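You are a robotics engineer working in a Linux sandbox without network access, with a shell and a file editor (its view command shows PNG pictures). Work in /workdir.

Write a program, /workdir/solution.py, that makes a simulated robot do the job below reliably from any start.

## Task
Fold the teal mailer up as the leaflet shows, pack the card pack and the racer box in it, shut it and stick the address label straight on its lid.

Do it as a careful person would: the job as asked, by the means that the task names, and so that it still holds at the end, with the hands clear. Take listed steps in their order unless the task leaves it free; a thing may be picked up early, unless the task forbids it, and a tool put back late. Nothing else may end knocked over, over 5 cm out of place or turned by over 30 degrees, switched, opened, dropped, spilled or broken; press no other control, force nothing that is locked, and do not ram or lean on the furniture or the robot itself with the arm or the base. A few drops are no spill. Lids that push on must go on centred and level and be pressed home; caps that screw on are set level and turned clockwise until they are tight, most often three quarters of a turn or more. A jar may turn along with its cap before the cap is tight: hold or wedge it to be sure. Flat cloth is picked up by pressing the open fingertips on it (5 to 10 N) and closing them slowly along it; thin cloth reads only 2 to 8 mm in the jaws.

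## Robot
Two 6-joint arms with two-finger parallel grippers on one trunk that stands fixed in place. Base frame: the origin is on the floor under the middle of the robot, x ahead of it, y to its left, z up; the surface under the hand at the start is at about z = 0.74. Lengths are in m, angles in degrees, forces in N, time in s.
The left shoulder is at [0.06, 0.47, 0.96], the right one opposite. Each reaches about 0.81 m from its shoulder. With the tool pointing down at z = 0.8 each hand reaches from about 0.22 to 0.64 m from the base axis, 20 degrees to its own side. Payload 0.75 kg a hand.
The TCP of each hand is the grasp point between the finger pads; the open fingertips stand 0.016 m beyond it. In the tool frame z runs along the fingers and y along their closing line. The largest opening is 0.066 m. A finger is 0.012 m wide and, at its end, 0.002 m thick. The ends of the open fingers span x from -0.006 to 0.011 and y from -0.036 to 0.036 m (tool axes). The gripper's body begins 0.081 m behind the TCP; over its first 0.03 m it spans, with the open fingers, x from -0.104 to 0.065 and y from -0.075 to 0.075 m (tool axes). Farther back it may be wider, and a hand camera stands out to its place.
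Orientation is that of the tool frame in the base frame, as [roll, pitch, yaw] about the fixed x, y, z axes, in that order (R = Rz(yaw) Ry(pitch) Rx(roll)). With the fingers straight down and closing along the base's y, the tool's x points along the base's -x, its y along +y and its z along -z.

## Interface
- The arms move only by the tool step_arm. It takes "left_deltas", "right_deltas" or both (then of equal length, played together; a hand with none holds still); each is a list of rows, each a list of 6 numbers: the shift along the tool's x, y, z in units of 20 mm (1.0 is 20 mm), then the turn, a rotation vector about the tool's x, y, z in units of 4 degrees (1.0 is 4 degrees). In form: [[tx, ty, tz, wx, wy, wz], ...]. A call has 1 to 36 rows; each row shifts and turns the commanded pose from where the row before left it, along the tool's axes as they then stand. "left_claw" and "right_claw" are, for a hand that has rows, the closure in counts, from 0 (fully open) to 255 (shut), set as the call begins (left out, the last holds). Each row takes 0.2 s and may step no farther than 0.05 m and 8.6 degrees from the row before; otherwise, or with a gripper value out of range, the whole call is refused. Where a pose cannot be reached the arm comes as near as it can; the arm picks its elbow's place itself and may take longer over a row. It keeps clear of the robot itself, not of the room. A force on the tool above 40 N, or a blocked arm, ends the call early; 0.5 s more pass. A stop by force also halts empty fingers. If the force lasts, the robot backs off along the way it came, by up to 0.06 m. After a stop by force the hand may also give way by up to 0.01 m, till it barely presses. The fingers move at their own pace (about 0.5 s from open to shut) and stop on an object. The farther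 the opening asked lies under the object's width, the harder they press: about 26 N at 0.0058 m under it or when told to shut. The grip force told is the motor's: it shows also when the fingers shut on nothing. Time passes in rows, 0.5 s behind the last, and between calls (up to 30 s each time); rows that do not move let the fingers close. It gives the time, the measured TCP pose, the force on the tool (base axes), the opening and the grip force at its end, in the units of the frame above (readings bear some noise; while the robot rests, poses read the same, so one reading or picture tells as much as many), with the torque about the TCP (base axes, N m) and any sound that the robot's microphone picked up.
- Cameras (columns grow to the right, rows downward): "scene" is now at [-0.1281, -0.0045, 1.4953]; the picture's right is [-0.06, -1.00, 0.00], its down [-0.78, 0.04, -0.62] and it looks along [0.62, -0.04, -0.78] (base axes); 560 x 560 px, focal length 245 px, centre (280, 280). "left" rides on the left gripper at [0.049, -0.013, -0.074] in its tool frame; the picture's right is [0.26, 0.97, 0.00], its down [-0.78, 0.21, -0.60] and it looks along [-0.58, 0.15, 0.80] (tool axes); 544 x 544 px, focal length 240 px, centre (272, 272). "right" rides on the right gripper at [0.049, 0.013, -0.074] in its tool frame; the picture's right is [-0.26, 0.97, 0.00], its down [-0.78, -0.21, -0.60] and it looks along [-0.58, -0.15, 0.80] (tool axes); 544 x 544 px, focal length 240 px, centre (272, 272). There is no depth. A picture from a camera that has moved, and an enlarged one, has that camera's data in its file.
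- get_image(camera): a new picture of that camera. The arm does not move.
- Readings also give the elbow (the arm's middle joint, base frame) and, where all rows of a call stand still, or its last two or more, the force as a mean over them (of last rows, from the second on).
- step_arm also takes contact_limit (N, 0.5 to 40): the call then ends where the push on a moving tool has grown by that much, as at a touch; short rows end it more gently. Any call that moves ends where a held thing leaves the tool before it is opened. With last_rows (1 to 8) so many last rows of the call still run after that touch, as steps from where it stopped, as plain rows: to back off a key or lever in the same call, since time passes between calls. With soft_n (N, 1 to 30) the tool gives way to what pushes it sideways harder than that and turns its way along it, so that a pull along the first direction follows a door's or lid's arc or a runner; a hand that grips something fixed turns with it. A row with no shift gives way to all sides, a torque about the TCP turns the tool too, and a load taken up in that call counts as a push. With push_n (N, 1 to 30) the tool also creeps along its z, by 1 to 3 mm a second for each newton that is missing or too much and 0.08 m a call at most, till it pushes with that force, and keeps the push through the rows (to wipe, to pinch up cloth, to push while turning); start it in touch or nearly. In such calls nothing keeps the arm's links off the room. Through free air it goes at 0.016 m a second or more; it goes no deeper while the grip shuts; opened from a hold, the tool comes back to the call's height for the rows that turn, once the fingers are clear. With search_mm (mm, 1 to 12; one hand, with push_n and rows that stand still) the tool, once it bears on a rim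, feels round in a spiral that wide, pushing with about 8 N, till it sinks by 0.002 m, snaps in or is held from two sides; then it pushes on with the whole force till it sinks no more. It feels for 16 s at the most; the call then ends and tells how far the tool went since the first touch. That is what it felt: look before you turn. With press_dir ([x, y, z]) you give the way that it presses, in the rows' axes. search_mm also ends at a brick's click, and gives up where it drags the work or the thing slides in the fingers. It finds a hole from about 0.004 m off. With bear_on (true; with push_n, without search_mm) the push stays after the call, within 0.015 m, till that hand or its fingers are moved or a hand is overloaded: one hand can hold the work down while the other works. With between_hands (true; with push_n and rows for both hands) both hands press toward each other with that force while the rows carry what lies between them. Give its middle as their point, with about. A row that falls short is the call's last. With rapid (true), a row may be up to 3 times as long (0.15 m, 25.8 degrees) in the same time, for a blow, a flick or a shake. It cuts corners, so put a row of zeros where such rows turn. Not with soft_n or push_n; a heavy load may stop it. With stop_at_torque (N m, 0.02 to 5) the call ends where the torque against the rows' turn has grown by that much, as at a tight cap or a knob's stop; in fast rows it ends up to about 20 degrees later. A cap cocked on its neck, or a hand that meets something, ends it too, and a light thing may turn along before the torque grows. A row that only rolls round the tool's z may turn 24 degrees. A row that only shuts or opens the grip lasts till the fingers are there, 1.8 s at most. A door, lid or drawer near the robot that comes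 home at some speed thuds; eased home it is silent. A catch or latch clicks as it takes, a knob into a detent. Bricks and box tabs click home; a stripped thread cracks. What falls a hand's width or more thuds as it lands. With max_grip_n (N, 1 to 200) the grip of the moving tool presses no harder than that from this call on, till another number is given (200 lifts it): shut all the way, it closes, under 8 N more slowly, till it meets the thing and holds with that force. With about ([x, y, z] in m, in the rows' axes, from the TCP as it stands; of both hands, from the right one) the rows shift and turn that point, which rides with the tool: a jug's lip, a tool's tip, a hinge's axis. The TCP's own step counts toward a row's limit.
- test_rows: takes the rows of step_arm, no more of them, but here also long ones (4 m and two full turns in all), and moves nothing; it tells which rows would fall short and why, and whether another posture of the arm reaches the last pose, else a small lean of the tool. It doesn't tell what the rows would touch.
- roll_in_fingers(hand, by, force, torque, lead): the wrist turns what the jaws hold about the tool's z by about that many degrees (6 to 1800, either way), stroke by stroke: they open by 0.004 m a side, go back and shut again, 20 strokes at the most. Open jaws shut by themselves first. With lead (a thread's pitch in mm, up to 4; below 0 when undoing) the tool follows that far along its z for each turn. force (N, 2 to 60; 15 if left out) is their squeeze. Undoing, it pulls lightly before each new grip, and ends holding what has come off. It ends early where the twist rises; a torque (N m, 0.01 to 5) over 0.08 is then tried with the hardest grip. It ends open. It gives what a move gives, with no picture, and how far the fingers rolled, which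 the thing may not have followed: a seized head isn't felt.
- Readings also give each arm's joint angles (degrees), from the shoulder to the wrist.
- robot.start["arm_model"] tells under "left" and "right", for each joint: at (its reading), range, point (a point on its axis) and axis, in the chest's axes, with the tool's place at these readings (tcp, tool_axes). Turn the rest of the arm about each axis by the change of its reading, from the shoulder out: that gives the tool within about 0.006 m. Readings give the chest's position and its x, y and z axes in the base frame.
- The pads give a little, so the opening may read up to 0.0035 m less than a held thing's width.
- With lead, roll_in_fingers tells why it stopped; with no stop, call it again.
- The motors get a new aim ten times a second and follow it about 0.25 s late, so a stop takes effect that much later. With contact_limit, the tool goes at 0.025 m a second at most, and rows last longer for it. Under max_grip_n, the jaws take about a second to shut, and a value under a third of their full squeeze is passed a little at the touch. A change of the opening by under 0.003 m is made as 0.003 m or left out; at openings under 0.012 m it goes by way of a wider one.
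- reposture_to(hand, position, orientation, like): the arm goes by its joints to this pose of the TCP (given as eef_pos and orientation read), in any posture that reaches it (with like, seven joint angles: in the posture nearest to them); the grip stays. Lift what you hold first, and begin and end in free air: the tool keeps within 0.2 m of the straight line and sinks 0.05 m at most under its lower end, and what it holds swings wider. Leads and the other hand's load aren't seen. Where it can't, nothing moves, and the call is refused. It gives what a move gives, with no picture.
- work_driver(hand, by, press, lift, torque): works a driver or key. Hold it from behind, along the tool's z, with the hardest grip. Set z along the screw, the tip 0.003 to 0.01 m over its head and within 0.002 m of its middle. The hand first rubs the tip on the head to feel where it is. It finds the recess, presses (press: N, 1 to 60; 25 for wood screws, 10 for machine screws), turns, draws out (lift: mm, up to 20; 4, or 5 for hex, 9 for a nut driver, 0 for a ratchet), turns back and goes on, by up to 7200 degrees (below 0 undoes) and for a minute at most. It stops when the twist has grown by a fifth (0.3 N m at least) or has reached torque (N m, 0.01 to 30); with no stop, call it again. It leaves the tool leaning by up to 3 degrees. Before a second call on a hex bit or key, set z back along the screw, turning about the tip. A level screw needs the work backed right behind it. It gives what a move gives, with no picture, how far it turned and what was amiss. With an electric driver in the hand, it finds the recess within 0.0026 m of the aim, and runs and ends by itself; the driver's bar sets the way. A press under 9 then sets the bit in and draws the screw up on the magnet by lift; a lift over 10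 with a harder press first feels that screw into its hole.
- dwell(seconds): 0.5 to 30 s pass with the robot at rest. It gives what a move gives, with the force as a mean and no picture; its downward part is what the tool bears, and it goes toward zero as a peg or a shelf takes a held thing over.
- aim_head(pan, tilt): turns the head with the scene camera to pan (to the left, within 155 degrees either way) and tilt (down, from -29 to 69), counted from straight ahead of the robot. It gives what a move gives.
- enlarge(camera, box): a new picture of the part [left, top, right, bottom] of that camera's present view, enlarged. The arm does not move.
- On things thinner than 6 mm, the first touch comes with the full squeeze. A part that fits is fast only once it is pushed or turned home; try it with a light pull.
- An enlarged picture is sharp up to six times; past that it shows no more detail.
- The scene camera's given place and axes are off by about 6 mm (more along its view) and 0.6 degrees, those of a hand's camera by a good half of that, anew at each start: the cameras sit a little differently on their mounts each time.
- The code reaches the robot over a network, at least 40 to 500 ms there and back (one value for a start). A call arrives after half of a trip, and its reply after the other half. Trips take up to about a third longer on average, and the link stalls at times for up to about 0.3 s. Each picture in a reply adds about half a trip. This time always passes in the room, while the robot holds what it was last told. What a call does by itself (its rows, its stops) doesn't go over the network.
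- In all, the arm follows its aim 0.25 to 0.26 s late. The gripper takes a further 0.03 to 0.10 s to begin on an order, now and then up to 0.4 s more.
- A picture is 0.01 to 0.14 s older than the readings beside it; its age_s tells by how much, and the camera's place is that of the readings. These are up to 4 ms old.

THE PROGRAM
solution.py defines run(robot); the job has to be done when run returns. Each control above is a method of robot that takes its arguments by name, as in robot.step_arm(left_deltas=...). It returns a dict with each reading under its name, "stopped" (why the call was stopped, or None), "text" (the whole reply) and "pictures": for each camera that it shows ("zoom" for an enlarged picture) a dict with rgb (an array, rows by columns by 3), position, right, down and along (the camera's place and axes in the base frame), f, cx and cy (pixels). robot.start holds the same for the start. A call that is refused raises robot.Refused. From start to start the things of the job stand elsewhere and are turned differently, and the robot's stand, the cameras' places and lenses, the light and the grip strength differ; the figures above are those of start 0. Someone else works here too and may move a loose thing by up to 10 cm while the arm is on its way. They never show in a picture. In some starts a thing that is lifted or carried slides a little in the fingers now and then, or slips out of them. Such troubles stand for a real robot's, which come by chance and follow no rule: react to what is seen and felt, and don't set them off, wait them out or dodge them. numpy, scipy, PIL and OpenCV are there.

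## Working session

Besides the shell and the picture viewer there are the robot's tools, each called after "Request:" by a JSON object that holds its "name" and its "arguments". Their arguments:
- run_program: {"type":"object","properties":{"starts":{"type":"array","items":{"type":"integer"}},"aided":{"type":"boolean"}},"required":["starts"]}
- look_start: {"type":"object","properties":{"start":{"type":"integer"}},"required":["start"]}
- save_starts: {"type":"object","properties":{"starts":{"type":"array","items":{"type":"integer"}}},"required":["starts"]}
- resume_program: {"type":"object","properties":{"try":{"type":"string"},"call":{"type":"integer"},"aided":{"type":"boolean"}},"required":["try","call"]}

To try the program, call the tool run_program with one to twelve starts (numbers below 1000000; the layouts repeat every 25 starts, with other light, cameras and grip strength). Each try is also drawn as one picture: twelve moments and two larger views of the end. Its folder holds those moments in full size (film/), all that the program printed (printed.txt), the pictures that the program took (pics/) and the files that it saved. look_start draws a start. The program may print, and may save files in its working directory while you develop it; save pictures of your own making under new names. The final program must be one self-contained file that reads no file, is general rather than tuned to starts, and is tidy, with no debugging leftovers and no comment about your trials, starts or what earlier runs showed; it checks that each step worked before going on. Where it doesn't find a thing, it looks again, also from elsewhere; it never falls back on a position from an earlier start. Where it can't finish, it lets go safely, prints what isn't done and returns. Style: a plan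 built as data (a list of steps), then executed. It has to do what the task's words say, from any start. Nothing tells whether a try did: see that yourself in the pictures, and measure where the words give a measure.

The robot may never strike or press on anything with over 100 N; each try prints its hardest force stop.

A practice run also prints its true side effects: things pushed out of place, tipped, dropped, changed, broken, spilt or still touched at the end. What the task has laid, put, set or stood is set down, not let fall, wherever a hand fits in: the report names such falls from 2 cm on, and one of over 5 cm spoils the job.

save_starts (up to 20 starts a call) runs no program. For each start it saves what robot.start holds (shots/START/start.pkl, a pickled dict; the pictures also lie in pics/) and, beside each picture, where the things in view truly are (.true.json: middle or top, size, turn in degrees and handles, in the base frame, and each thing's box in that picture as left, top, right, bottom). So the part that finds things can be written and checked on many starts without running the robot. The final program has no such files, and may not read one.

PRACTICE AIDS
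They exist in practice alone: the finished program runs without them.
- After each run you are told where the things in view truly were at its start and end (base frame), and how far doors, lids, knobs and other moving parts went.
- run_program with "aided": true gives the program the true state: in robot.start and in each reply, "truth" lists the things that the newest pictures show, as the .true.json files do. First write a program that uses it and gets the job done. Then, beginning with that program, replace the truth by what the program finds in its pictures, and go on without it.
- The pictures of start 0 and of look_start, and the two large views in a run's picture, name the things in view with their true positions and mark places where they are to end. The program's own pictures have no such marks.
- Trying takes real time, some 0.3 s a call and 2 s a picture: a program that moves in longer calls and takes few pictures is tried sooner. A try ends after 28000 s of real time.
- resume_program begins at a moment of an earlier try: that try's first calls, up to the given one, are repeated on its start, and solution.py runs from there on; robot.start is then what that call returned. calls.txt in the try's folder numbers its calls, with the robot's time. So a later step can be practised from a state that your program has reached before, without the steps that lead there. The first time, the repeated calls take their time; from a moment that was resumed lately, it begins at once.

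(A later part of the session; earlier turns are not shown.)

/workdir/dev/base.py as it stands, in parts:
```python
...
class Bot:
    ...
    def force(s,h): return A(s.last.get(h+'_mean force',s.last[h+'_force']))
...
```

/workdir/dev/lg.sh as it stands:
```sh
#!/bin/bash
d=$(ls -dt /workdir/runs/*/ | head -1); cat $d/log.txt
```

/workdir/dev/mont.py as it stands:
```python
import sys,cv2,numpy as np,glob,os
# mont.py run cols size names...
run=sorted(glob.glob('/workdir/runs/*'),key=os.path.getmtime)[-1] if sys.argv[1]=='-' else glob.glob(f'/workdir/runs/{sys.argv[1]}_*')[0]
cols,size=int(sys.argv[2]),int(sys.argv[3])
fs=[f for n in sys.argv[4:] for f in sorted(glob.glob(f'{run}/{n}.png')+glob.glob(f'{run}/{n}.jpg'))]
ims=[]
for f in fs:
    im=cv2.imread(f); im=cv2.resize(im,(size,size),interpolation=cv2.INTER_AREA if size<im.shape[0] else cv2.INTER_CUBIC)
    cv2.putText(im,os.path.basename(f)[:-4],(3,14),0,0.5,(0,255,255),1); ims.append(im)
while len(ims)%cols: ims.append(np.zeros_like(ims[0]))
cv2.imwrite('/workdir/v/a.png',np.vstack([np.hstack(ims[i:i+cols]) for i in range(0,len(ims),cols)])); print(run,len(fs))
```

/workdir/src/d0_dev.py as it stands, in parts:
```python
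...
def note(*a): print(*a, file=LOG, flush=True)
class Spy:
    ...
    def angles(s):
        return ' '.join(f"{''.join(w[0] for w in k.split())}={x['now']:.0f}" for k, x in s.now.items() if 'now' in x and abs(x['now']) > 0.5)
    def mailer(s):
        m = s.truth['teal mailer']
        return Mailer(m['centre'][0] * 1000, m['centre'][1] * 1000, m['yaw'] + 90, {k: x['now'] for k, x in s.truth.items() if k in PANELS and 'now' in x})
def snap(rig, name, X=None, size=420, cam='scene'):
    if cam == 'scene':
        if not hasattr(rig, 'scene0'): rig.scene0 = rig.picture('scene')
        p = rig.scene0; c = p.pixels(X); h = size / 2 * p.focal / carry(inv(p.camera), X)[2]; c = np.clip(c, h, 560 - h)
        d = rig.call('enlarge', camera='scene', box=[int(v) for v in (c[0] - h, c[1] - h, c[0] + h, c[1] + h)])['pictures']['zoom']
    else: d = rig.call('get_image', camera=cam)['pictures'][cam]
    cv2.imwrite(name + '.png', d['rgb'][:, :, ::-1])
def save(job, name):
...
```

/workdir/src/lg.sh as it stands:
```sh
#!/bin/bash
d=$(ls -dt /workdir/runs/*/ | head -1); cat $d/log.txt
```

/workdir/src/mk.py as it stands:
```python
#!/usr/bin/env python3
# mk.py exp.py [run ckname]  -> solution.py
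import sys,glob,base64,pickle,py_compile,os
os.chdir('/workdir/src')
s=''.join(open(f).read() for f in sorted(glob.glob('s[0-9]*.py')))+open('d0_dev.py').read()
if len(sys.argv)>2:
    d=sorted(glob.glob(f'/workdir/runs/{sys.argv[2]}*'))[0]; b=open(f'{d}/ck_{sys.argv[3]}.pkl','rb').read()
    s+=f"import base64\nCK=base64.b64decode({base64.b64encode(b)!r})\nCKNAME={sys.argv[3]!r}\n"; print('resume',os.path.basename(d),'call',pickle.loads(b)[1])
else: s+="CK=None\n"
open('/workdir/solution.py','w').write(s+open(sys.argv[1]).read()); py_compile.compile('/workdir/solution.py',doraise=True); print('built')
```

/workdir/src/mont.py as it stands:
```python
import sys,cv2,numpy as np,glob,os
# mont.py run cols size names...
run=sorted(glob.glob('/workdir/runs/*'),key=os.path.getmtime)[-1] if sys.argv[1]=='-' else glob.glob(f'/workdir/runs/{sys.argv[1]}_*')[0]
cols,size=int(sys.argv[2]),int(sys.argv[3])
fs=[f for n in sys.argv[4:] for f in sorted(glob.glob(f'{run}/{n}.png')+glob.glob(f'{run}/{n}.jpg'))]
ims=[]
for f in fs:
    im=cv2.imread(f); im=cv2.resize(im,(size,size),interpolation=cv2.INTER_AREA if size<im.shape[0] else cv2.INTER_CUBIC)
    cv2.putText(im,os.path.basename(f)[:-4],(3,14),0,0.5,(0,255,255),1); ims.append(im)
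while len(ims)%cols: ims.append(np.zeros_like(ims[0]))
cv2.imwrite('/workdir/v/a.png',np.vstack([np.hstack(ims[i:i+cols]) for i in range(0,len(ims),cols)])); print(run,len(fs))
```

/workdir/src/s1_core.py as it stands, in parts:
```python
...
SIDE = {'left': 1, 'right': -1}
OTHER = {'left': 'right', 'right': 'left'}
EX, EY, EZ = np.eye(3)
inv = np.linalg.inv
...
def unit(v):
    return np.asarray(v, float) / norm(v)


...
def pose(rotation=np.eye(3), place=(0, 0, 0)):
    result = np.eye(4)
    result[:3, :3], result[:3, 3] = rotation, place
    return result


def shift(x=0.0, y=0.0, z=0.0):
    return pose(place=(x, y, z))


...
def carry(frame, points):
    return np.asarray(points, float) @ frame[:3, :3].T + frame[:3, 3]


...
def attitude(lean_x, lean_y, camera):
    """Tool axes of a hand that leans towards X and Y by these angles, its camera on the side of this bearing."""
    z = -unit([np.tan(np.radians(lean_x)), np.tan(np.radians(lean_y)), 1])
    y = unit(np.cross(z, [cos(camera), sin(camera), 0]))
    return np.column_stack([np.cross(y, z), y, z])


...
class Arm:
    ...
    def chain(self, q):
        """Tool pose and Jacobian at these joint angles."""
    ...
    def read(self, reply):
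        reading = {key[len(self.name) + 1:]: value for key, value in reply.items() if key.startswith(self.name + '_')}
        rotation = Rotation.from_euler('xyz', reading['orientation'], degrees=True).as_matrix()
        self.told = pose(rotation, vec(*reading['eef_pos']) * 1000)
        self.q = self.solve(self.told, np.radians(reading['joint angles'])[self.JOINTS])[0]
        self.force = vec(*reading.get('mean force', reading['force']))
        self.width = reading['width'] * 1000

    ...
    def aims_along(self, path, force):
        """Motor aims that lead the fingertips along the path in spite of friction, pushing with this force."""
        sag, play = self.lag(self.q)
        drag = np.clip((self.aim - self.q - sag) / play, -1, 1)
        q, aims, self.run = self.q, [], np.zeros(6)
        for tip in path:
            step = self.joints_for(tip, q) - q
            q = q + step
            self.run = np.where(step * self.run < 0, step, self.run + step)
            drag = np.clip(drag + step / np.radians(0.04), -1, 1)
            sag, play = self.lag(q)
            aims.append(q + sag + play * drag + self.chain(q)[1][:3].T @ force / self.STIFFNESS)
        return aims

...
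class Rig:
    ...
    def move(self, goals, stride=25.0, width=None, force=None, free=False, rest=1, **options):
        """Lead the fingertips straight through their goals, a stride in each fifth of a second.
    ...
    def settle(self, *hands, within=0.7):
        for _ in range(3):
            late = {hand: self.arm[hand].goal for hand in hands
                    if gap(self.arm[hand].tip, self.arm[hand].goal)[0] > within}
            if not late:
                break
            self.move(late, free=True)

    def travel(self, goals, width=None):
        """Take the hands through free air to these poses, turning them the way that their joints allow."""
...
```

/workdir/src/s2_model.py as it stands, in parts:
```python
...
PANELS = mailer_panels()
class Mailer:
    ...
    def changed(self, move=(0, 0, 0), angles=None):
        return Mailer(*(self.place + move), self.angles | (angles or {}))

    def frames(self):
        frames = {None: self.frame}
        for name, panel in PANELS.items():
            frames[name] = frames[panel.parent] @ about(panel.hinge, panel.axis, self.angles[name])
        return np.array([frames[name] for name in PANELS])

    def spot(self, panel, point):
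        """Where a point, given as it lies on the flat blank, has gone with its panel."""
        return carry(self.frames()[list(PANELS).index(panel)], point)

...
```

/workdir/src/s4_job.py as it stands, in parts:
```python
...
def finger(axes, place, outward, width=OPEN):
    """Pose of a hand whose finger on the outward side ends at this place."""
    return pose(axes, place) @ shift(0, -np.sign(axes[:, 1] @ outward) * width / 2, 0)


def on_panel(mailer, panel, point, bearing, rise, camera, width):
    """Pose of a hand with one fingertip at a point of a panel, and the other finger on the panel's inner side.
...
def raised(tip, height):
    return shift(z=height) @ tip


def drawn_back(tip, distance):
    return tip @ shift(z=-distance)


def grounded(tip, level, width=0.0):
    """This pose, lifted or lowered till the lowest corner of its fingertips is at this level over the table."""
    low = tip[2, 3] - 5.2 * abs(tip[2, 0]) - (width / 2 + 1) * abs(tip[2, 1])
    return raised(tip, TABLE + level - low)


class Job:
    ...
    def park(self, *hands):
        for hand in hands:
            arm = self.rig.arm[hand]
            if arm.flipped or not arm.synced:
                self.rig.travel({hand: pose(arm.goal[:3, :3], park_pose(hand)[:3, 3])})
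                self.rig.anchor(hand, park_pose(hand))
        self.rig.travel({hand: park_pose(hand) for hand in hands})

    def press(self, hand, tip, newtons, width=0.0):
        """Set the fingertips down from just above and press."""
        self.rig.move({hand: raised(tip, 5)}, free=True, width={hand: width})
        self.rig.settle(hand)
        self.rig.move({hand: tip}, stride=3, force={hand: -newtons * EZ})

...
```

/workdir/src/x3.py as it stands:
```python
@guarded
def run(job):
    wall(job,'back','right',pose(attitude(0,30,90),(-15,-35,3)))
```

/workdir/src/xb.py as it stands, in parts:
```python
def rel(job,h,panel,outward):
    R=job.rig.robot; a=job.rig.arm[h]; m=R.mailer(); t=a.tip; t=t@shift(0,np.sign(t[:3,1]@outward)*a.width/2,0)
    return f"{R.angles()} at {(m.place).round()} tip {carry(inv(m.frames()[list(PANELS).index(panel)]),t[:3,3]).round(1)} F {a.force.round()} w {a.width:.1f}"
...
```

```bash
cd /workdir; cat src/s3_cal.py; ls runs | tail -12; ls dev | head -60; ls runs/033*; cat runs/033*/log.txt | cut -c1-200 | head -20
```

```text
# ---------------------------------------------------------------- calibration on the flat blank

FINGER_CORNERS = np.array([(x, y, 16.0) for y in (33.2, -33.2) for x in (8.9, -1.5)])
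SURVEY = [(0, 10, 180), (-15, 30, 130), (10, 35, 90), (20, 15, 40), (-25, 10, 20), (-30, 30, 100), (0, 40, 170),
          (15, 20, 220), (-20, 5, 260), (-30, 15, 190), (0, 5, 110)]


def finger_corners(pictures, mount):
    """Pixels of the corners of the open fingertips, which stay dark while the background changes."""
    brightest = np.max([picture.rgb.max(2) for picture in pictures], 0)
    found = []
    for ends in FINGER_CORNERS.reshape(2, 2, 3):
        a, b, root = pictures[0].pixels([*ends, ends.mean(0) * (1, 1.1, -0.25)], mount)
        left, top = ((a + b) / 2 - 60).astype(int)
        window = cv2.resize(brightest[top:top + 120, left:left + 120], None, fx=4, fy=4, interpolation=cv2.INTER_CUBIC)
        dark = (window < np.percentile(window, (8, 70)).mean()).astype(np.uint8)
        contour = max(cv2.findContours(dark, cv2.RETR_EXTERNAL, cv2.CHAIN_APPROX_NONE)[0], key=cv2.contourArea)
        rim = (contour[:, 0] + 0.5) / 4 + (left, top)
        along = unit(b - a)
        ahead = vec(along[1], -along[0]) * np.sign(vec(along[1], -along[0]) @ (a - root))
        first, second = rim[np.argmax(rim @ (ahead - 0.6 * along))], rim[np.argmax(rim @ (ahead + 0.3 * along))]
        across, back = ((rim - (first + second) / 2) @ np.column_stack([along, -ahead])).T
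        lines = []
        for chosen in ((np.abs(across) < 0.3 * norm(b - a)) & (back < 4),
                       (np.abs(norm(rim - first, axis=1) - 17) < 11) & (back > 3) & (across < 0),
                       (np.abs(norm(rim - second, axis=1) - 17) < 11) & (back > 3) & (across > 0)):
            if chosen.sum() < 10:
                return None
            middle = rim[chosen].mean(0)
            normal = np.linalg.svd(rim[chosen] - middle, full_matrices=False)[2][1]
            lines.append(np.r_[normal, -normal @ middle])
        found += [crossing[:2] / crossing[2] for crossing in np.cross(lines[0], lines[1:])]
    return np.array(found)


def survey_poses(arm, blank):
    """Fingertip poses from which the hand's camera sees the blank at many attitudes."""
    side, middle = SIDE[arm.name], carry(blank.frame, (40, 0, 0))
    for lean_x, lean_y, camera in SURVEY:
        axes = attitude(lean_x, side * lean_y, side * camera)
        gaze = axes @ arm.mount[:3, 2]
        place = middle - 90 * gaze * (1, 1, 0) + (0, 0, 100)
        for back in range(0, 200, 20):
            tip = pose(axes, (np.clip(place[0] - back, 290, 450), place[1] + side * back, place[2]))
            if arm.reaches(shift(20, -side * 20) @ tip) and arm.reaches(tip):
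                yield tip
                break


def fit_arm(arm, views, nominal, corners):
    """Find the arm's base, joint offsets and camera mount from pictures whose true camera poses are known."""
    spread = np.r_[[15, 15, 5, 0.5, 0.5, 2], [2.5] * 6, [4, 4, 4, 0.4, 0.4, 0.4]]
    pivot = shift(320, 0, TABLE)

    def apply(x):
        arm.base, arm.offsets, arm.mount = pivot @ nudge(x[:6]) @ inv(pivot), np.radians(x[6:12]), nominal @ nudge(x[12:])

    def residuals(x):
        apply(x)
        parts = []
        for picture, information in views:
            error = inv(picture.camera) @ arm.true_tool(picture.q) @ arm.mount
            doubt = inv(information + np.eye(6) * 1e-3) + np.diag(vec(0.35, 0.35, 0.35, 0.08, 0.08, 0.08) ** 2)
            parts.append(np.linalg.cholesky(inv(doubt)).T @ np.r_[error[:3, 3], np.degrees(rotvec_of(error))])
        if corners is not None:
            parts.append((views[0][0].pixels(FINGER_CORNERS, arm.mount) - corners).ravel() / 0.6)
        return np.concatenate(parts + [x / spread])

    result = least_squares(residuals, np.zeros(18), x_scale=spread, loss='soft_l1', f_scale=2, max_nfev=15)
    return np.sqrt((residuals(result.x)[:6 * len(views)].reshape(-1, 6) ** 2).mean(1))


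def calibrate_arm(rig, hand, blank):
    arm, pictures, views = rig.arm[hand], [], []
    nominal = arm.mount
    for tip in list(survey_poses(arm, blank)):
        rig.travel({hand: tip})
        picture = rig.picture(hand)
        pictures.append(picture)
        information = fit_camera(blank, picture, (30, 20, 12, 6, 4, 3) if len(views) > 1 else (45, 35, 25, 18, 12, 6, 4, 3))
        note('view', hand, len(pictures), information is not None)  # dev
        if information is not None:
            views.append((picture, information))
            if len(views) < 4:
                fit_arm(arm, views, nominal, None)
                arm.goal = arm.tip
    if len(views) < 6:
        raise Setback(f'the {hand} camera has seen too little of the mailer')
    corners = finger_corners(pictures, nominal)
    misfits = fit_arm(arm, views, nominal, corners)
    note(hand, misfits.round(1), np.degrees(arm.offsets).round(2), (inv(nominal) @ arm.mount)[:3, 3].round(1), (pictures[0].pixels(FINGER_CORNERS, arm.mount) - corners).round(1).ravel())  # dev
    arm.goal = arm.tip
    if np.median(misfits) > 2.5:
        raise Setback('the mailer did not lie still')
023_start13
024_start13
024_start2
025_start13
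026_start13
027_start13
028_start13
029_start13
030_start13
031_start13
032_start13
033_start13
base.py
c1.py
c2.py
c3.py
c4.py
c5.py
ctl.py
e1.py
e10.py
e11.py
e12.py
e13.py
e2.py
e3.py
e4.py
e5.py
e6.py
e7.py
e8.py
e9.py
fing.py
g1.py
geo.py
k1.py
k2.py
k3.py
k4.py
lay.py
lg.sh
mk.sh
mont.py
obs.pkl
obs2.pkl
obs3.pkl
off.py
rect.py
t1.py
t2.py
t3.py
vis0.py
b00.png
b01.png
b02.png
b03.png
b04.png
b05.png
b06.png
b07.png
b08.png
b09.png
b10.png
b11.png
b12.png
calls.txt
ck_back.pkl
ck_back100.pkl
film
film.png
log.txt
pics
printed.txt
solution.py
b00  at [303.   2.   3.] tip [  94.4 -142.2    0. ] F [-12. -15.   9.] w 66.1
b01 rbe=1 at [303.   3.   4.] tip [ 90.2 -78.   42.8] F [-9. -9.  2.] w 66.1
b02 rbe=1 at [303.   3.   4.] tip [  90.6 -128.3   61.8] F [10.  9. -5.] w 66.1
b03 rbe=1 at [303.   3.   4.] tip [ 108.3 -133.2   50.7] F [-13.  -8.   2.] w 33.8
b04 rbe=1 at [303.   3.   4.] tip [  95.  -113.2   10.3] F [-15. -10.   4.] w 33.8
b05 rbe=1 at [303.   3.   4.] tip [ 95.3 -97.9  17.6] F [-13.  -9.   4.] w 0.0
b06 rbe=1 at [303.   3.   4.] tip [  78.2 -105.4   37.8] F [ 8.  6. -7.] w 0.0
b07 rbe=1 at [303.   3.   4.] tip [  64.5 -108.7   41.3] F [-8. -3.  4.] w 0.0
b08 rbe=1 at [302.   6.   3.] tip [  68.3 -110.5   41.3] F [-5. -1.  3.] w 0.0
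b09 rbe=1 at [302.   6.   3.] tip [  53.  -109.8   43.1] F [ 8.  3. -8.] w 0.0
== checkpoint back100 call 89 t 172.6
b10 rbe=1 at [302.   6.   3.] tip [  1.5 -84.9  29.4] F [2. 1. 4.] w 20.1
b11 rbe=1 at [302.   6.   3.] tip [ 43.5 -86.4  47.5] F [-6. -4.  4.] w 20.1
b12 rbe=1 at [302.   6.   3.] tip [  10.3 -352.4  247.8] F [9. 5. 2.] w 20.1
== checkpoint back call 96 t 187.6
```

View /workdir/start0/pics/000_scene.png

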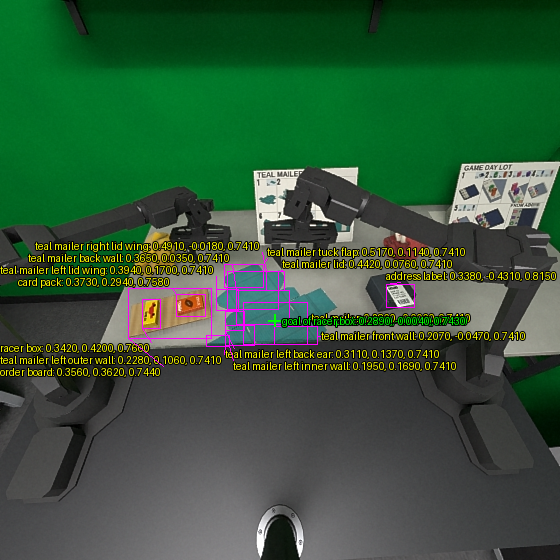

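```bash
cd /workdir/src; python3 - <<'E'
s=open('s1_core.py').read()
s=s.replace("""            aims.append(q + sag + play * drag + self.chain(q)[1][:3].T @ force / self.STIFFNESS)""","""            push = force(tip) if callable(force) else force
            aims.append(q + sag + play * drag + self.chain(q)[1][:3].T @ push / self.STIFFNESS)""")
open('s1_core.py','w').write(s)
E
cat > x4.py <<'E'
@guarded
def run(job):
    rig=job.rig; R=rig.robot; m=job.mailer; F=m.frame; h='right'; o='left'; s=-1; E='right back ear'
    hold=grounded(F@pose(attitude(0,30,90),(-15,-35,3)),3)
    def K(al,y,z,tilt):
        mm=R0.changed(angles={E:al}); ax=on_panel(R0,E,(92,s*y,z),s*90,90-tilt,s,66)[:3,:3]
        return finger(ax,mm.spot(E,(92,s*y,z)),s*F[:3,1])
    R0=m; a=K(0,147,0,6)
    rig.travel({o:raised(hold,40),h:raised(a,40)},{o:0,h:66}); job.press(o,hold,10)
    for N,tilt,stride,down in [(5,6,4,0),(5,6,12,0),(3,6,4,0),(8,6,4,0),(5,0,4,0),(5,15,4,0),(5,6,4,3),(5,-6,4,0),(3,0,12,3),(5,6,2,0),(8,0,12,0),(2,0,4,0)]:
        R0=R.mailer().changed(angles={E:0}); F=R0.frame; inw=-s*F[:3,1]
        a=K(0,147,0,tilt); rig.move({h:raised(a,6)},free=True); rig.settle(h); rig.move({h:raised(a,-0.5)},stride=4,force={h:-down*EZ})
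        rig.move({h:K(0,142.5,-0.5,tilt)},stride=4,force={h:N*inw-down*EZ},rest=2); t0=rel(job,h,E,-inw)
        rig.move({h:[K(al,142.5,0,tilt) for al in (9,18)]},stride=stride,force={h:N*inw},rest=2)
        note((N,tilt,stride,down),t0,'|',rel(job,h,E,-inw))
        rig.move({h:K(18,155,0,tilt)},stride=10)
E
cat xb.py x4.py > /tmp/x.py; python3 mk.py /tmp/x.py 027 drag
```

```text
resume 027_start13 call 57
built
```

Request:
{"name": "resume_program", "arguments": {"try": "027_start13", "call": 57, "aided": true}}

```text
start 13: the program ran to its end; ended at 258 s after 91 calls; force stops 0; side effects: order box is still touched; picture: runs/034_start13/film.png
truly, at the start (base frame, m): teal mailer middle [0.348, 0.0, 0.741], turned -90.0 degrees; card pack middle [0.345, 0.323, 0.758], turned -6.0 degrees; teal mailer inside top [0.352, 0.0, 0.743], turned -90.0 degrees; racer box middle [0.365, 0.452, 0.76], turned -13.0 degrees; address label middle [0.278, -0.348, 0.815], turned -99.0 degrees; teal mailer right outer wall middle [0.347, -0.126, 0.741], turned to -0.0 degrees (shut 90.0, open 0.0); teal mailer left inner wall middle [0.348, 0.197, 0.741], turned to 0.0 degrees (shut 90.0, open 0.0); teal mailer right wall top middle [0.347, -0.162, 0.741], turned to 0.0 degrees (shut 90.0, open 0.0); teal mailer right front ear middle [0.26, -0.115, 0.741], turned to -0.0 degrees (shut 90.0, open 0.0); teal mailer left wall top middle [0.348, 0.162, 0.741], turned to 0.0 degrees (shut 90.0, open 0.0); teal mailer right back ear middle [0.435, -0.115, 0.741], turned to 0.0 degrees (shut 90.0, open 0.0); teal mailer right inner wall middle [0.347, -0.197, 0.741], turned to 0.0 degrees (shut 90.0, open 0.0); teal mailer left outer wall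 middle [0.348, 0.126, 0.741], turned to -0.0 degrees (shut 90.0, open 0.0); teal mailer front wall middle [0.259, 0.0, 0.741], turned to 0.0 degrees (shut 90.0, open 0.0); teal mailer back wall middle [0.437, 0.0, 0.741], turned to -0.0 degrees (shut 90.0, open 0.0); teal mailer left back ear middle [0.436, 0.115, 0.741], turned to 0.0 degrees (shut 90.0, open 0.0)
truly, at the end (base frame, m): teal mailer middle [0.305, 0.004, 0.741], turned -82.0 degrees; card pack middle [0.345, 0.323, 0.758], turned -6.0 degrees; racer box middle [0.365, 0.452, 0.76], turned -13.0 degrees; address label middle [0.278, -0.348, 0.815], turned -99.0 degrees; teal mailer right back ear middle [0.407, -0.097, 0.748], turned to 15.1 degrees (shut 90.0, open 0.0); teal mailer front wall middle [0.217, -0.008, 0.742], turned to 0.0 degrees (shut 90.0, open 0.0); teal mailer right lid wing middle [0.494, -0.077, 0.742], turned to 0.1 degrees (shut 90.0, open 0.0); teal mailer right outer wall middle [0.322, -0.12, 0.742], turned to 0.0 degrees (shut 90.0, open 0.0); teal mailer right wall top middle [0.327, -0.156, 0.742], turned to -0.0 degrees (shut 90.0, open 0.0); teal mailer back wall middle [0.393, 0.017, 0.741], turned to -0.0 degrees (shut 90.0, open 0.0); teal mailer right front ear middle [0.233, -0.121, 0.742], turned to 0.0 degrees (shut 90.0, open 0.0); teal mailer right inner wall middle [0.331, -0.191, 0.742], turned to -0.0 degrees (shut 90.0, open 0.0); teal mailer lid middle [0.479, 0.028, 0.742], turned to 0.0 degrees (shut 90.0, open 0.0); teal mailer left outer wall middle [0.288, 0.129, 0.742], turned to 0.0 degrees (shut 90.0, open 0.0); teal mailer left front ear middle [0.202, 0.107, 0.742], turned to 0.0 degrees (shut 90.0, open 0.0); teal mailer left back ear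 middle [0.376, 0.13, 0.742], turned to 0.0 degrees (shut 90.0, open 0.0)
truly, parts that move: teal mailer right outer wall turns from 90 (shut) to 0 (open) degrees: -0 at the start, -0 to -0 on the way, 0 at the end; teal mailer left inner wall turns from 90 (shut) to 0 (open) degrees: 0 at the start, 0 to 0 on the way, 0 at the end; teal mailer right wall top turns from 90 (shut) to 0 (open) degrees: 0 at the start, 0 to 0 on the way, -0 at the end; teal mailer right front ear turns from 90 (shut) to 0 (open) degrees: -0 at the start, -0 to -0 on the way, 0 at the end; teal mailer left wall top turns from 90 (shut) to 0 (open) degrees: 0 at the start, 0 to 0 on the way, 0 at the end; teal mailer right back ear turns from 90 (shut) to 0 (open) degrees: 0 at the start, 0 to 36.7 on the way, 15.1 at the end; teal mailer right inner wall turns from 90 (shut) to 0 (open) degrees: 0 at the start, 0 to 0 on the way, -0 at the end; teal mailer left outer wall turns from 90 (shut) to 0 (open) degrees: -0 at the start, -0 to -0 on the way, 0 at the end
```

```bash
cd /workdir/src; ./lg.sh | cut -c1-220
```

```text
(5, 6, 4, 0)  at [303.   3.   3.] tip [  93.4 -142.5    0.6] F [-10. -16.   5.] w 66.1 | rbe=17 at [303.   3.   3.] tip [  93.5 -142.2    0.4] F [-1. -5. -7.] w 66.1
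(5, 6, 12, 0) rbe=1 at [303.   3.   3.] tip [  92.8 -142.1   -0.7] F [-11. -17.   6.] w 66.1 | rbe=18 at [304.   3.   3.] tip [  91.8 -141.6   -0.9] F [-0. -5. -7.] w 66.1
(3, 6, 4, 0) rbe=3 at [304.   3.   3.] tip [  92.  -141.5   -2.6] F [-10. -13.   5.] w 66.1 | rbe=20 at [304.   3.   3.] tip [  91.9 -140.9   -2.3] F [-0. -2. -8.] w 66.1
(8, 6, 4, 0) rbe=4 at [303.   3.   5.] tip [  89.7 -142.3   -2.5] F [-10. -17.   3.] w 66.1 | rbe=24 at [303.   3.   5.] tip [  90.3 -141.    -2.3] F [ 1. -6. -6.] w 66.1
(5, 0, 4, 0) rbe=7 at [304.   3.   5.] tip [  92.5 -141.5   -3.8] F [-12. -18.   7.] w 66.1 | rbe=22 at [304.   3.   5.] tip [  92.8 -140.4   -3.4] F [-0. -5. -7.] w 66.1
(5, 15, 4, 0) rbe=6 at [304.   3.   5.] tip [  91.  -139.8   -5.3] F [-10. -13.   5.] w 66.1 | rbe=26 at [304.   3.   5.] tip [  91.5 -137.9   -4.5] F [-0. -3. -7.] w 66.1
(5, 6, 4, 3) rbe=9 at [304.   3.   5.] tip [  91.9 -141.8   -7.8] F [ -9. -14.  10.] w 66.1 | rbe=29 at [304.   3.   5.] tip [  92.2 -137.1   -6.4] F [ 0. -2. -7.] w 66.1
(5, -6, 4, 0) rbe=11 at [305.   4.   7.] tip [  91.7 -142.    -1.7] F [-12. -19.  22.] w 64.6 | rbe=16 at [305.   4.   7.] tip [  88.  -142.    -1.4] F [ 2. -2. -6.] w 66.1
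(3, 0, 12, 3) rbe=12 at [305.   5.   7.] tip [  93.8 -144.4   -8.4] F [-13. -20.  20.] w 64.2 | rbe=25 at [305.   5.   7.] tip [  91.5 -139.3   -6.1] F [ 2. -0. -7.] w 66.1
(5, 6, 2, 0) rbe=11 at [305.   4.   7.] tip [  91.8 -137.6   -9.2] F [ -7. -12.   6.] w 66.1 | rbe=32 at [305.   4.   7.] tip [  91.2 -134.1   -7.3] F [ 1. -1. -7.] w 66.1
(8, 0, 12, 0) rbe=13 at [305.   5.   8.] tip [  90.  -140.    -9.9] F [-11. -19.   6.] w 66.1 | rbe=37 at [305.   5.   8.] tip [  89.9 -135.7   -8.5] F [ 1. -5. -6.] w 66.1
(2, 0, 4, 0) rbe=15 at [305.   5.   8.] tip [  94.3 -142.6  -11.4] F [-11. -15.  10.] w 65.4 | rbe=30 at [305.   5.   8.] tip [  91.4 -138.    -8.5] F [ 2.  1. -7.] w 66.1
```

```bash
cd /workdir/src; cat > xb.py <<'E'
def rel(job,h,panel,outward):
    R=job.rig.robot; a=job.rig.arm[h]; m=R.mailer(); t=a.tip; t=t@shift(0,np.sign(t[:3,1]@outward)*a.width/2,0)
    return f"{R.angles()} at {(m.place).round()} tip {carry(inv(m.frames()[list(PANELS).index(panel)]),t[:3,3]).round(1)} F {a.force.round()} w {a.width:.1f}"
def tween(keys,n=4):
    keys=np.array(keys,float); return [a+(b-a)*s for a,b in zip(keys,keys[1:]) for s in np.linspace(0,1,n+1)[1:]]
def wall(job,name,h,hold,top=100):
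    rig=job.rig; R=rig.robot; m=job.mailer; F=m.frame; s=SIDE[h]; e=1 if name=='back' else -1; W=name+' wall'; E=f'{h} {name} ear'; o=OTHER[h]
    def K(th,al,x,y,z,psi,rise,w): return on_panel(m.changed(angles={W:th,E:al}),E,(e*x,s*y,z),s*(90-e*(90-psi)),rise,s*e,w)
    i=[0]
    def say():
        n=f'{name[0]}{i[0]:02d}'; i[0]+=1; note(n,rel(job,h,E,-m.changed(angles=R.mailer().angles).frames()[list(PANELS).index(E)][:3,2]+s*EY*0.2)); snap(rig,n,carry(F,(40*e,0,50)))
    def go(keys,**k): rig.move({h:[K(*x) for x in tween(keys)]},width={h:keys[-1][-1] if keys[-1][-1]>3 else 0},**k); say()
    hold=grounded(F@hold,3); a=K(0,0,92,147,0,90,84,66); inw=-s*F[:3,1]
    L=lambda al,y,z,t=6: K(0,al,92,y,z,90,90-t-al,66)
    rig.travel({o:raised(hold,40),h:raised(a,40)},{o:0,h:66}); job.press(o,hold,10)
    rig.move({h:raised(a,6)},free=True); rig.settle(h); rig.move({h:raised(a,-0.5)},stride=4)
    rig.move({h:L(0,142.5,-0.5)},stride=4,force={h:5*inw},rest=2)
    hinge=m.spot(E,(e*92,s*90,1.5))
    rig.move({h:[L(al,142.5,0) for al in range(10,61,10)]},stride=6,force={h:lambda t:5*unit(hinge-(t@shift(0,-33*s*e,0))[:3,3])},rest=1); say()
    rig.move({h:[L(55,152,0),L(25,148,-8),L(25,138,-12)]},stride=15); say()
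    rig.move({h:[L(al,y,z,t) for al,y,z,t in ((40,136,-8,10),(55,134,-4,15),(70,134,-1,20),(90,134,-1,22),(112,134,-1,18))]},stride=12,rest=2); say()
    rig.move({h:[K(0,90,92,138,-1,90,-22,66),K(0,67,92,160,-8,90,0,66)]},stride=18); say()
    m=R.mailer().changed(angles={W:0,E:0})
    go([(0,67,92,160,-8,90,0,66),(0,67,110,152,-15,65,0,34)],free=True)
    go([(0,67,110,152,-15,65,0,34),(0,67,98,108,-15,60,0,34)],stride=15,free=True)
    go([(0,67,98,108,0,60,0,3),(0,67,98,108,0,60,0,3)],rest=3)
    go([(0,67,98,108,0,60,0,3),(20,55,98,108,0,59,0,3),(45,30,98,108,0,57,0,3)],stride=10)
    go([(45,30,98,108,0,57,0,3),(75,0,98,108,0,55,0,3)],stride=10)
    rig.move({o:[raised(hold,8),drawn_back(raised(hold,8),90)]}); job.park(o); say()
    go([(75,0,98,108,0,55,0,3),(top,0,98,108,0,55,0,3)],stride=10); save(job,name+'100')
    ax=rig.arm[h].goal[:3,:3]
    P=lambda th,x,y,w: finger(ax,m.changed(angles={W:th}).spot(W,(e*x,s*y,0)),e*F[:3,0],w)
    rig.move({h:[P(top+8,100,96,20),P(top+16,104,88,20)]+[P(th,105,85,20) for th in (125,135,145)]},width={h:20},stride=12,rest=3); say()
    rig.move({h:[P(th,105,85,20) for th in (130,115,100,85)]},stride=10); say()
    rig.move({h:drawn_back(rig.arm[h].goal,100)}); job.park(h); say()
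    job.mailer=R.mailer(); save(job,name)
E
cat xb.py x3.py > /tmp/x.py; python3 mk.py /tmp/x.py 027 drag
```

```text
resume 027_start13 call 57
built
```

Request:
{"name": "resume_program", "arguments": {"try": "027_start13", "call": 57, "aided": true}}

```text
start 13: the program ran to its end; ended at 191 s after 39 calls; force stops 0; side effects: none; picture: runs/035_start13/film.png
truly, at the start (base frame, m): teal mailer middle [0.348, 0.0, 0.741], turned -90.0 degrees; card pack middle [0.345, 0.323, 0.758], turned -6.0 degrees; teal mailer inside top [0.352, 0.0, 0.743], turned -90.0 degrees; racer box middle [0.365, 0.452, 0.76], turned -13.0 degrees; address label middle [0.278, -0.348, 0.815], turned -99.0 degrees; teal mailer right outer wall middle [0.347, -0.126, 0.741], turned to -0.0 degrees (shut 90.0, open 0.0); teal mailer left inner wall middle [0.348, 0.197, 0.741], turned to 0.0 degrees (shut 90.0, open 0.0); teal mailer right wall top middle [0.347, -0.162, 0.741], turned to 0.0 degrees (shut 90.0, open 0.0); teal mailer right front ear middle [0.26, -0.115, 0.741], turned to -0.0 degrees (shut 90.0, open 0.0); teal mailer left wall top middle [0.348, 0.162, 0.741], turned to 0.0 degrees (shut 90.0, open 0.0); teal mailer right back ear middle [0.435, -0.115, 0.741], turned to 0.0 degrees (shut 90.0, open 0.0); teal mailer right inner wall middle [0.347, -0.197, 0.741], turned to 0.0 degrees (shut 90.0, open 0.0); teal mailer left outer wall middle [0.348, 0.126, 0.741], turned to -0.0 degrees (shut 90.0, open 0.0); teal mailer front wall middle [0.259, 0.0, 0.741], turned to 0.0 degrees (shut 90.0, open 0.0); teal mailer back wall middle [0.437, 0.0, 0.741], turned to -0.0 degrees (shut 90.0, open 0.0); teal mailer left back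 ear middle [0.436, 0.115, 0.741], turned to 0.0 degrees (shut 90.0, open 0.0)
truly, at the end (base frame, m): teal mailer middle [0.303, 0.002, 0.741], turned -87.0 degrees; card pack middle [0.345, 0.323, 0.758], turned -6.0 degrees; teal mailer inside top [0.307, 0.003, 0.743], turned -87.0 degrees; racer box middle [0.365, 0.452, 0.76], turned -13.0 degrees; address label middle [0.278, -0.348, 0.815], turned -99.0 degrees; label feeder middle [0.319, -0.355, 0.777], turned -99.0 degrees; order board middle [0.355, 0.392, 0.744], turned -9.0 degrees; teal mailer right inner wall middle [0.314, -0.194, 0.742], turned to -0.0 degrees (shut 90.0, open 0.0); teal mailer left inner wall middle [0.293, 0.199, 0.742], turned to -0.0 degrees (shut 90.0, open 0.0); teal mailer right wall top middle [0.312, -0.159, 0.742], turned to -0.0 degrees (shut 90.0, open 0.0); teal mailer left wall top middle [0.295, 0.164, 0.742], turned to -0.0 degrees (shut 90.0, open 0.0); teal mailer right outer wall middle [0.31, -0.123, 0.742], turned to 0.0 degrees (shut 90.0, open 0.0); teal mailer left outer wall middle [0.297, 0.128, 0.742], turned to 0.0 degrees (shut 90.0, open 0.0); teal mailer left back ear middle [0.385, 0.122, 0.742], turned to 0.0 degrees (shut 90.0, open 0.0); teal mailer right back ear middle [0.397, -0.108, 0.742], turned to 0.0 degrees (shut 90.0, open 0.0); teal mailer right front ear middle [0.222, -0.117, 0.742], turned to 0.0 degrees (shut 90.0, open 0.0)
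truly, parts that move: teal mailer right outer wall turns from 90 (shut) to 0 (open) degrees: -0 at the start, -0 to -0 on the way, 0 at the end; teal mailer left inner wall turns from 90 (shut) to 0 (open) degrees: 0 at the start, 0 to 0 on the way, -0 at the end; teal mailer right wall top turns from 90 (shut) to 0 (open) degrees: 0 at the start, 0 to 0 on the way, -0 at the end; teal mailer right front ear turns from 90 (shut) to 0 (open) degrees: -0 at the start, -0 to -0 on the way, 0 at the end; teal mailer left wall top turns from 90 (shut) to 0 (open) degrees: 0 at the start, 0 to 0 on the way, -0 at the end; teal mailer right back ear turns from 90 (shut) to 0 (open) degrees: 0 at the start, 0 to 0 on the way, 0 at the end; teal mailer right inner wall turns from 90 (shut) to 0 (open) degrees: 0 at the start, 0 to 0 on the way, -0 at the end; teal mailer left outer wall turns from 90 (shut) to 0 (open) degrees: -0 at the start, -0 to -0 on the way, 0 at the end
```

```bash
cd /workdir/src; ./lg.sh | cut -c1-220; python3 mont.py - 5 300 'b*'
```

```text
b00  at [303.   3.   3.] tip [  92.  -128.2   36.5] F [ -9. -10.   3.] w 66.1
b01  at [303.   3.   3.] tip [  92.2 -139.4    9.2] F [-7. -8.  4.] w 66.1
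b02  at [303.   3.   3.] tip [ 92.4 -76.4  42.1] F [-8. -9.  2.] w 66.1
b03  at [303.   3.   3.] tip [  92.5 -125.8   61. ] F [ 7.  7. -4.] w 66.1
b04  at [303.   3.   3.] tip [ 110.5 -129.8   51.8] F [-13.  -9.   2.] w 33.8
b05  at [303.   2.   3.] tip [  97.  -111.2   10.8] F [-14. -10.   4.] w 33.8
b06  at [303.   2.   3.] tip [ 97.2 -95.5  17.5] F [-14.  -9.   4.] w 0.0
b07  at [303.   2.   3.] tip [  80.7 -102.    38.1] F [ 8.  6. -6.] w 0.0
b08  at [303.   2.   3.] tip [  65.9 -105.3   42. ] F [-8. -4.  4.] w 0.0
b09  at [303.   2.   3.] tip [  67.  -105.    41.8] F [-5. -2.  4.] w 0.0
b10  at [303.   2.   3.] tip [  51.8 -105.6   42.5] F [ 6.  3. -9.] w 0.0
== checkpoint back100 call 89 t 175.7
b11  at [303.   2.   3.] tip [  0.1 -81.3  29.2] F [2. 2. 4.] w 20.1
b12  at [303.   2.   3.] tip [ 42.1 -82.   47.4] F [-6. -4.  4.] w 20.1
b13  at [303.   2.   3.] tip [   9.8 -344.2  251.6] F [10.  5.  1.] w 20.1
== checkpoint back call 96 t 190.6
/workdir/runs/035_start13 14
```

View /workdir/v/a.png

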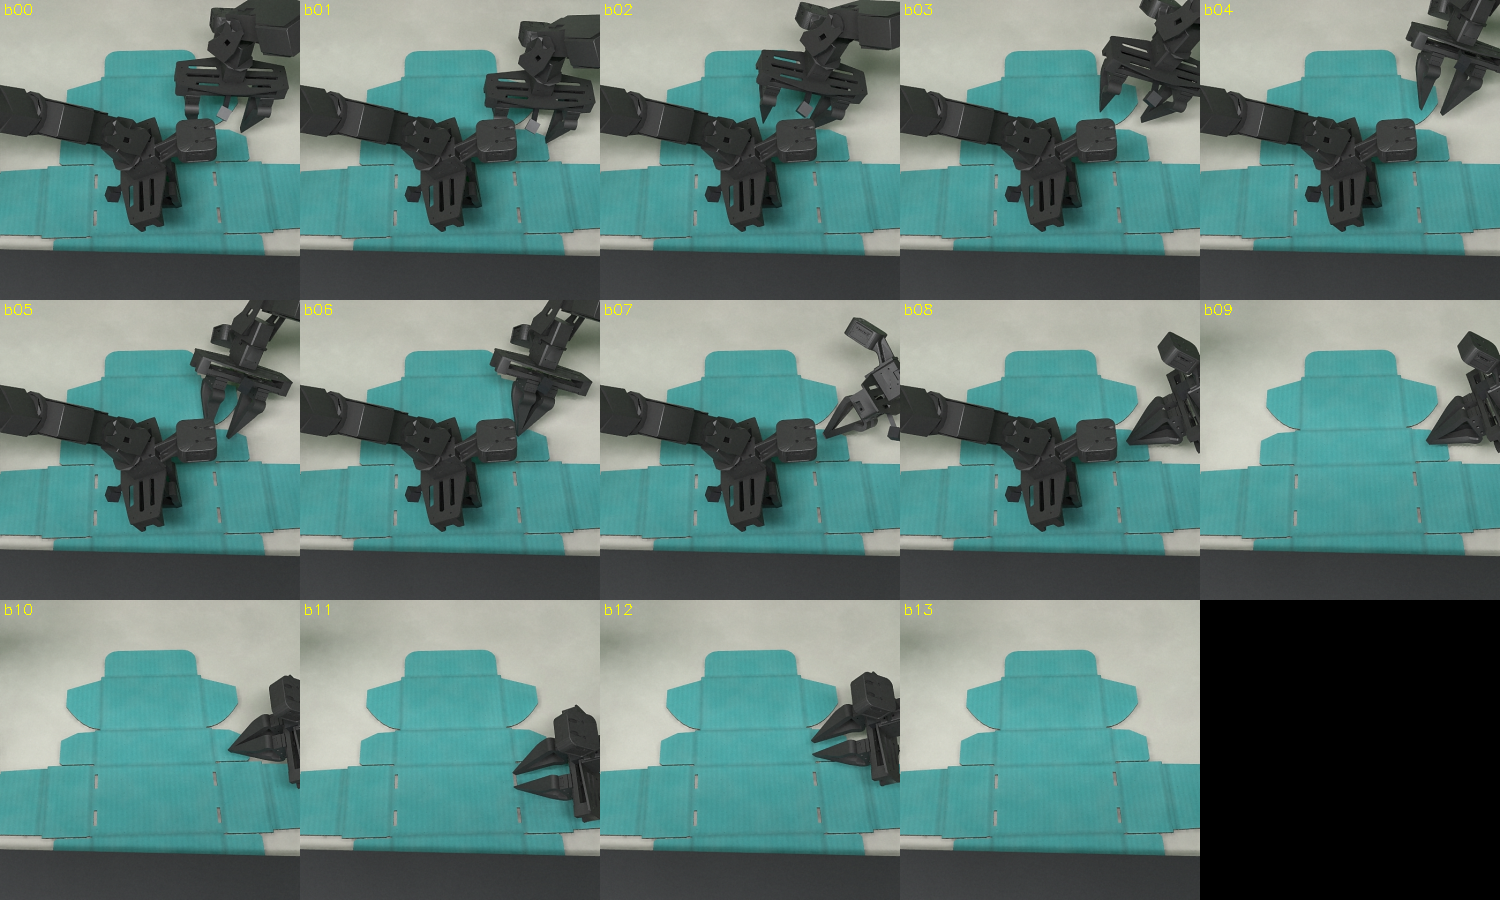

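```bash
cd /workdir/src; sed -i 's/shift(0,-33\*s\*e,0)/shift(0,33*s*e,0)/' xb.py; cat xb.py x3.py > /tmp/x.py; python3 mk.py /tmp/x.py 027 drag
```

```text
resume 027_start13 call 57
built
```

Request:
{"name": "resume_program", "arguments": {"try": "027_start13", "call": 57, "aided": true}}

```text
start 13: the program ran to its end; ended at 192 s after 40 calls; force stops 0; side effects: none; picture: runs/036_start13/film.png
truly, at the start (base frame, m): teal mailer middle [0.348, 0.0, 0.741], turned -90.0 degrees; card pack middle [0.345, 0.323, 0.758], turned -6.0 degrees; teal mailer inside top [0.352, 0.0, 0.743], turned -90.0 degrees; racer box middle [0.365, 0.452, 0.76], turned -13.0 degrees; address label middle [0.278, -0.348, 0.815], turned -99.0 degrees; teal mailer right outer wall middle [0.347, -0.126, 0.741], turned to -0.0 degrees (shut 90.0, open 0.0); teal mailer left inner wall middle [0.348, 0.197, 0.741], turned to 0.0 degrees (shut 90.0, open 0.0); teal mailer right wall top middle [0.347, -0.162, 0.741], turned to 0.0 degrees (shut 90.0, open 0.0); teal mailer right front ear middle [0.26, -0.115, 0.741], turned to -0.0 degrees (shut 90.0, open 0.0); teal mailer left wall top middle [0.348, 0.162, 0.741], turned to 0.0 degrees (shut 90.0, open 0.0); teal mailer right back ear middle [0.435, -0.115, 0.741], turned to 0.0 degrees (shut 90.0, open 0.0); teal mailer right inner wall middle [0.347, -0.197, 0.741], turned to 0.0 degrees (shut 90.0, open 0.0); teal mailer left outer wall middle [0.348, 0.126, 0.741], turned to -0.0 degrees (shut 90.0, open 0.0); teal mailer front wall middle [0.259, 0.0, 0.741], turned to 0.0 degrees (shut 90.0, open 0.0); teal mailer back wall middle [0.437, 0.0, 0.741], turned to -0.0 degrees (shut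 90.0, open 0.0); teal mailer left back ear middle [0.436, 0.115, 0.741], turned to 0.0 degrees (shut 90.0, open 0.0)
truly, at the end (base frame, m): teal mailer middle [0.304, 0.002, 0.741], turned -87.0 degrees; card pack middle [0.345, 0.323, 0.758], turned -6.0 degrees; teal mailer inside top [0.308, 0.002, 0.743], turned -87.0 degrees; racer box middle [0.365, 0.452, 0.76], turned -13.0 degrees; address label middle [0.278, -0.348, 0.815], turned -99.0 degrees; label feeder middle [0.319, -0.355, 0.777], turned -99.0 degrees; order board middle [0.355, 0.392, 0.744], turned -9.0 degrees; teal mailer right inner wall middle [0.315, -0.195, 0.742], turned to -0.0 degrees (shut 90.0, open 0.0); teal mailer left inner wall middle [0.292, 0.199, 0.742], turned to -0.0 degrees (shut 90.0, open 0.0); teal mailer right wall top middle [0.313, -0.16, 0.742], turned to -0.0 degrees (shut 90.0, open 0.0); teal mailer left wall top middle [0.294, 0.164, 0.742], turned to -0.0 degrees (shut 90.0, open 0.0); teal mailer right outer wall middle [0.311, -0.124, 0.742], turned to 0.0 degrees (shut 90.0, open 0.0); teal mailer left outer wall middle [0.296, 0.128, 0.742], turned to 0.0 degrees (shut 90.0, open 0.0); teal mailer left back ear middle [0.385, 0.122, 0.742], turned to 0.0 degrees (shut 90.0, open 0.0); teal mailer right back ear middle [0.398, -0.107, 0.744], turned to 6.7 degrees (shut 90.0, open 0.0); teal mailer right front ear middle [0.223, -0.118, 0.742], turned to 0.0 degrees (shut 90.0, open 0.0)
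truly, parts that move: teal mailer right outer wall turns from 90 (shut) to 0 (open) degrees: -0 at the start, -0 to -0 on the way, 0 at the end; teal mailer left inner wall turns from 90 (shut) to 0 (open) degrees: 0 at the start, 0 to 0 on the way, -0 at the end; teal mailer right wall top turns from 90 (shut) to 0 (open) degrees: 0 at the start, 0 to 0 on the way, -0 at the end; teal mailer right front ear turns from 90 (shut) to 0 (open) degrees: -0 at the start, -0 to -0 on the way, 0 at the end; teal mailer left wall top turns from 90 (shut) to 0 (open) degrees: 0 at the start, 0 to 0 on the way, -0 at the end; teal mailer right back ear turns from 90 (shut) to 0 (open) degrees: 0 at the start, 0 to 6.7 on the way, 6.7 at the end; teal mailer right inner wall turns from 90 (shut) to 0 (open) degrees: 0 at the start, 0 to 0 on the way, -0 at the end; teal mailer left outer wall turns from 90 (shut) to 0 (open) degrees: -0 at the start, -0 to -0 on the way, 0 at the end
```

```bash
cd /workdir/src; ./lg.sh | cut -c1-220; python3 mont.py - 5 300 'b*'
```

```text
b00 rbe=7 at [304.   2.   3.] tip [  87.  -118.2   37. ] F [ -9. -10.   2.] w 66.1
b01 rbe=7 at [304.   2.   3.] tip [  91.2 -139.1    3.7] F [-7. -9.  3.] w 66.1
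b02 rbe=7 at [304.   2.   3.] tip [ 91.3 -79.9  45. ] F [ -9. -10.   2.] w 66.1
b03 rbe=7 at [304.   2.   3.] tip [  92.  -132.1   57. ] F [11.  9. -4.] w 66.1
b04 rbe=7 at [304.   2.   3.] tip [ 110.2 -135.6   46.8] F [-14.  -8.   3.] w 33.8
b05 rbe=7 at [304.   2.   3.] tip [  98.1 -113.     8.4] F [-14. -10.   5.] w 33.8
b06 rbe=7 at [304.   2.   3.] tip [ 98.1 -98.7  16.9] F [-14. -10.   4.] w 0.0
b07 rbe=7 at [304.   2.   3.] tip [  80.  -108.8   35.7] F [ 9.  5. -7.] w 0.0
b08 rbe=7 at [304.   2.   3.] tip [  66.7 -111.5   39.1] F [-8. -4.  4.] w 0.0
b09 rbe=7 at [304.   2.   3.] tip [  67.3 -111.3   39.7] F [-5. -2.  4.] w 0.0
b10 rbe=7 at [304.   2.   3.] tip [  50.9 -110.9   42.3] F [ 6.  3. -8.] w 0.0
== checkpoint back100 call 90 t 176.8
b11 rbe=7 at [304.   2.   3.] tip [  0.6 -85.6  29.2] F [2. 1. 4.] w 20.1
b12 rbe=7 at [304.   2.   3.] tip [ 42.9 -88.2  48.2] F [-6. -5.  4.] w 20.1
b13 rbe=7 at [304.   2.   3.] tip [   9.4 -371.6  220.9] F [9. 4. 1.] w 20.1
== checkpoint back call 97 t 191.7
/workdir/runs/036_start13 14
```

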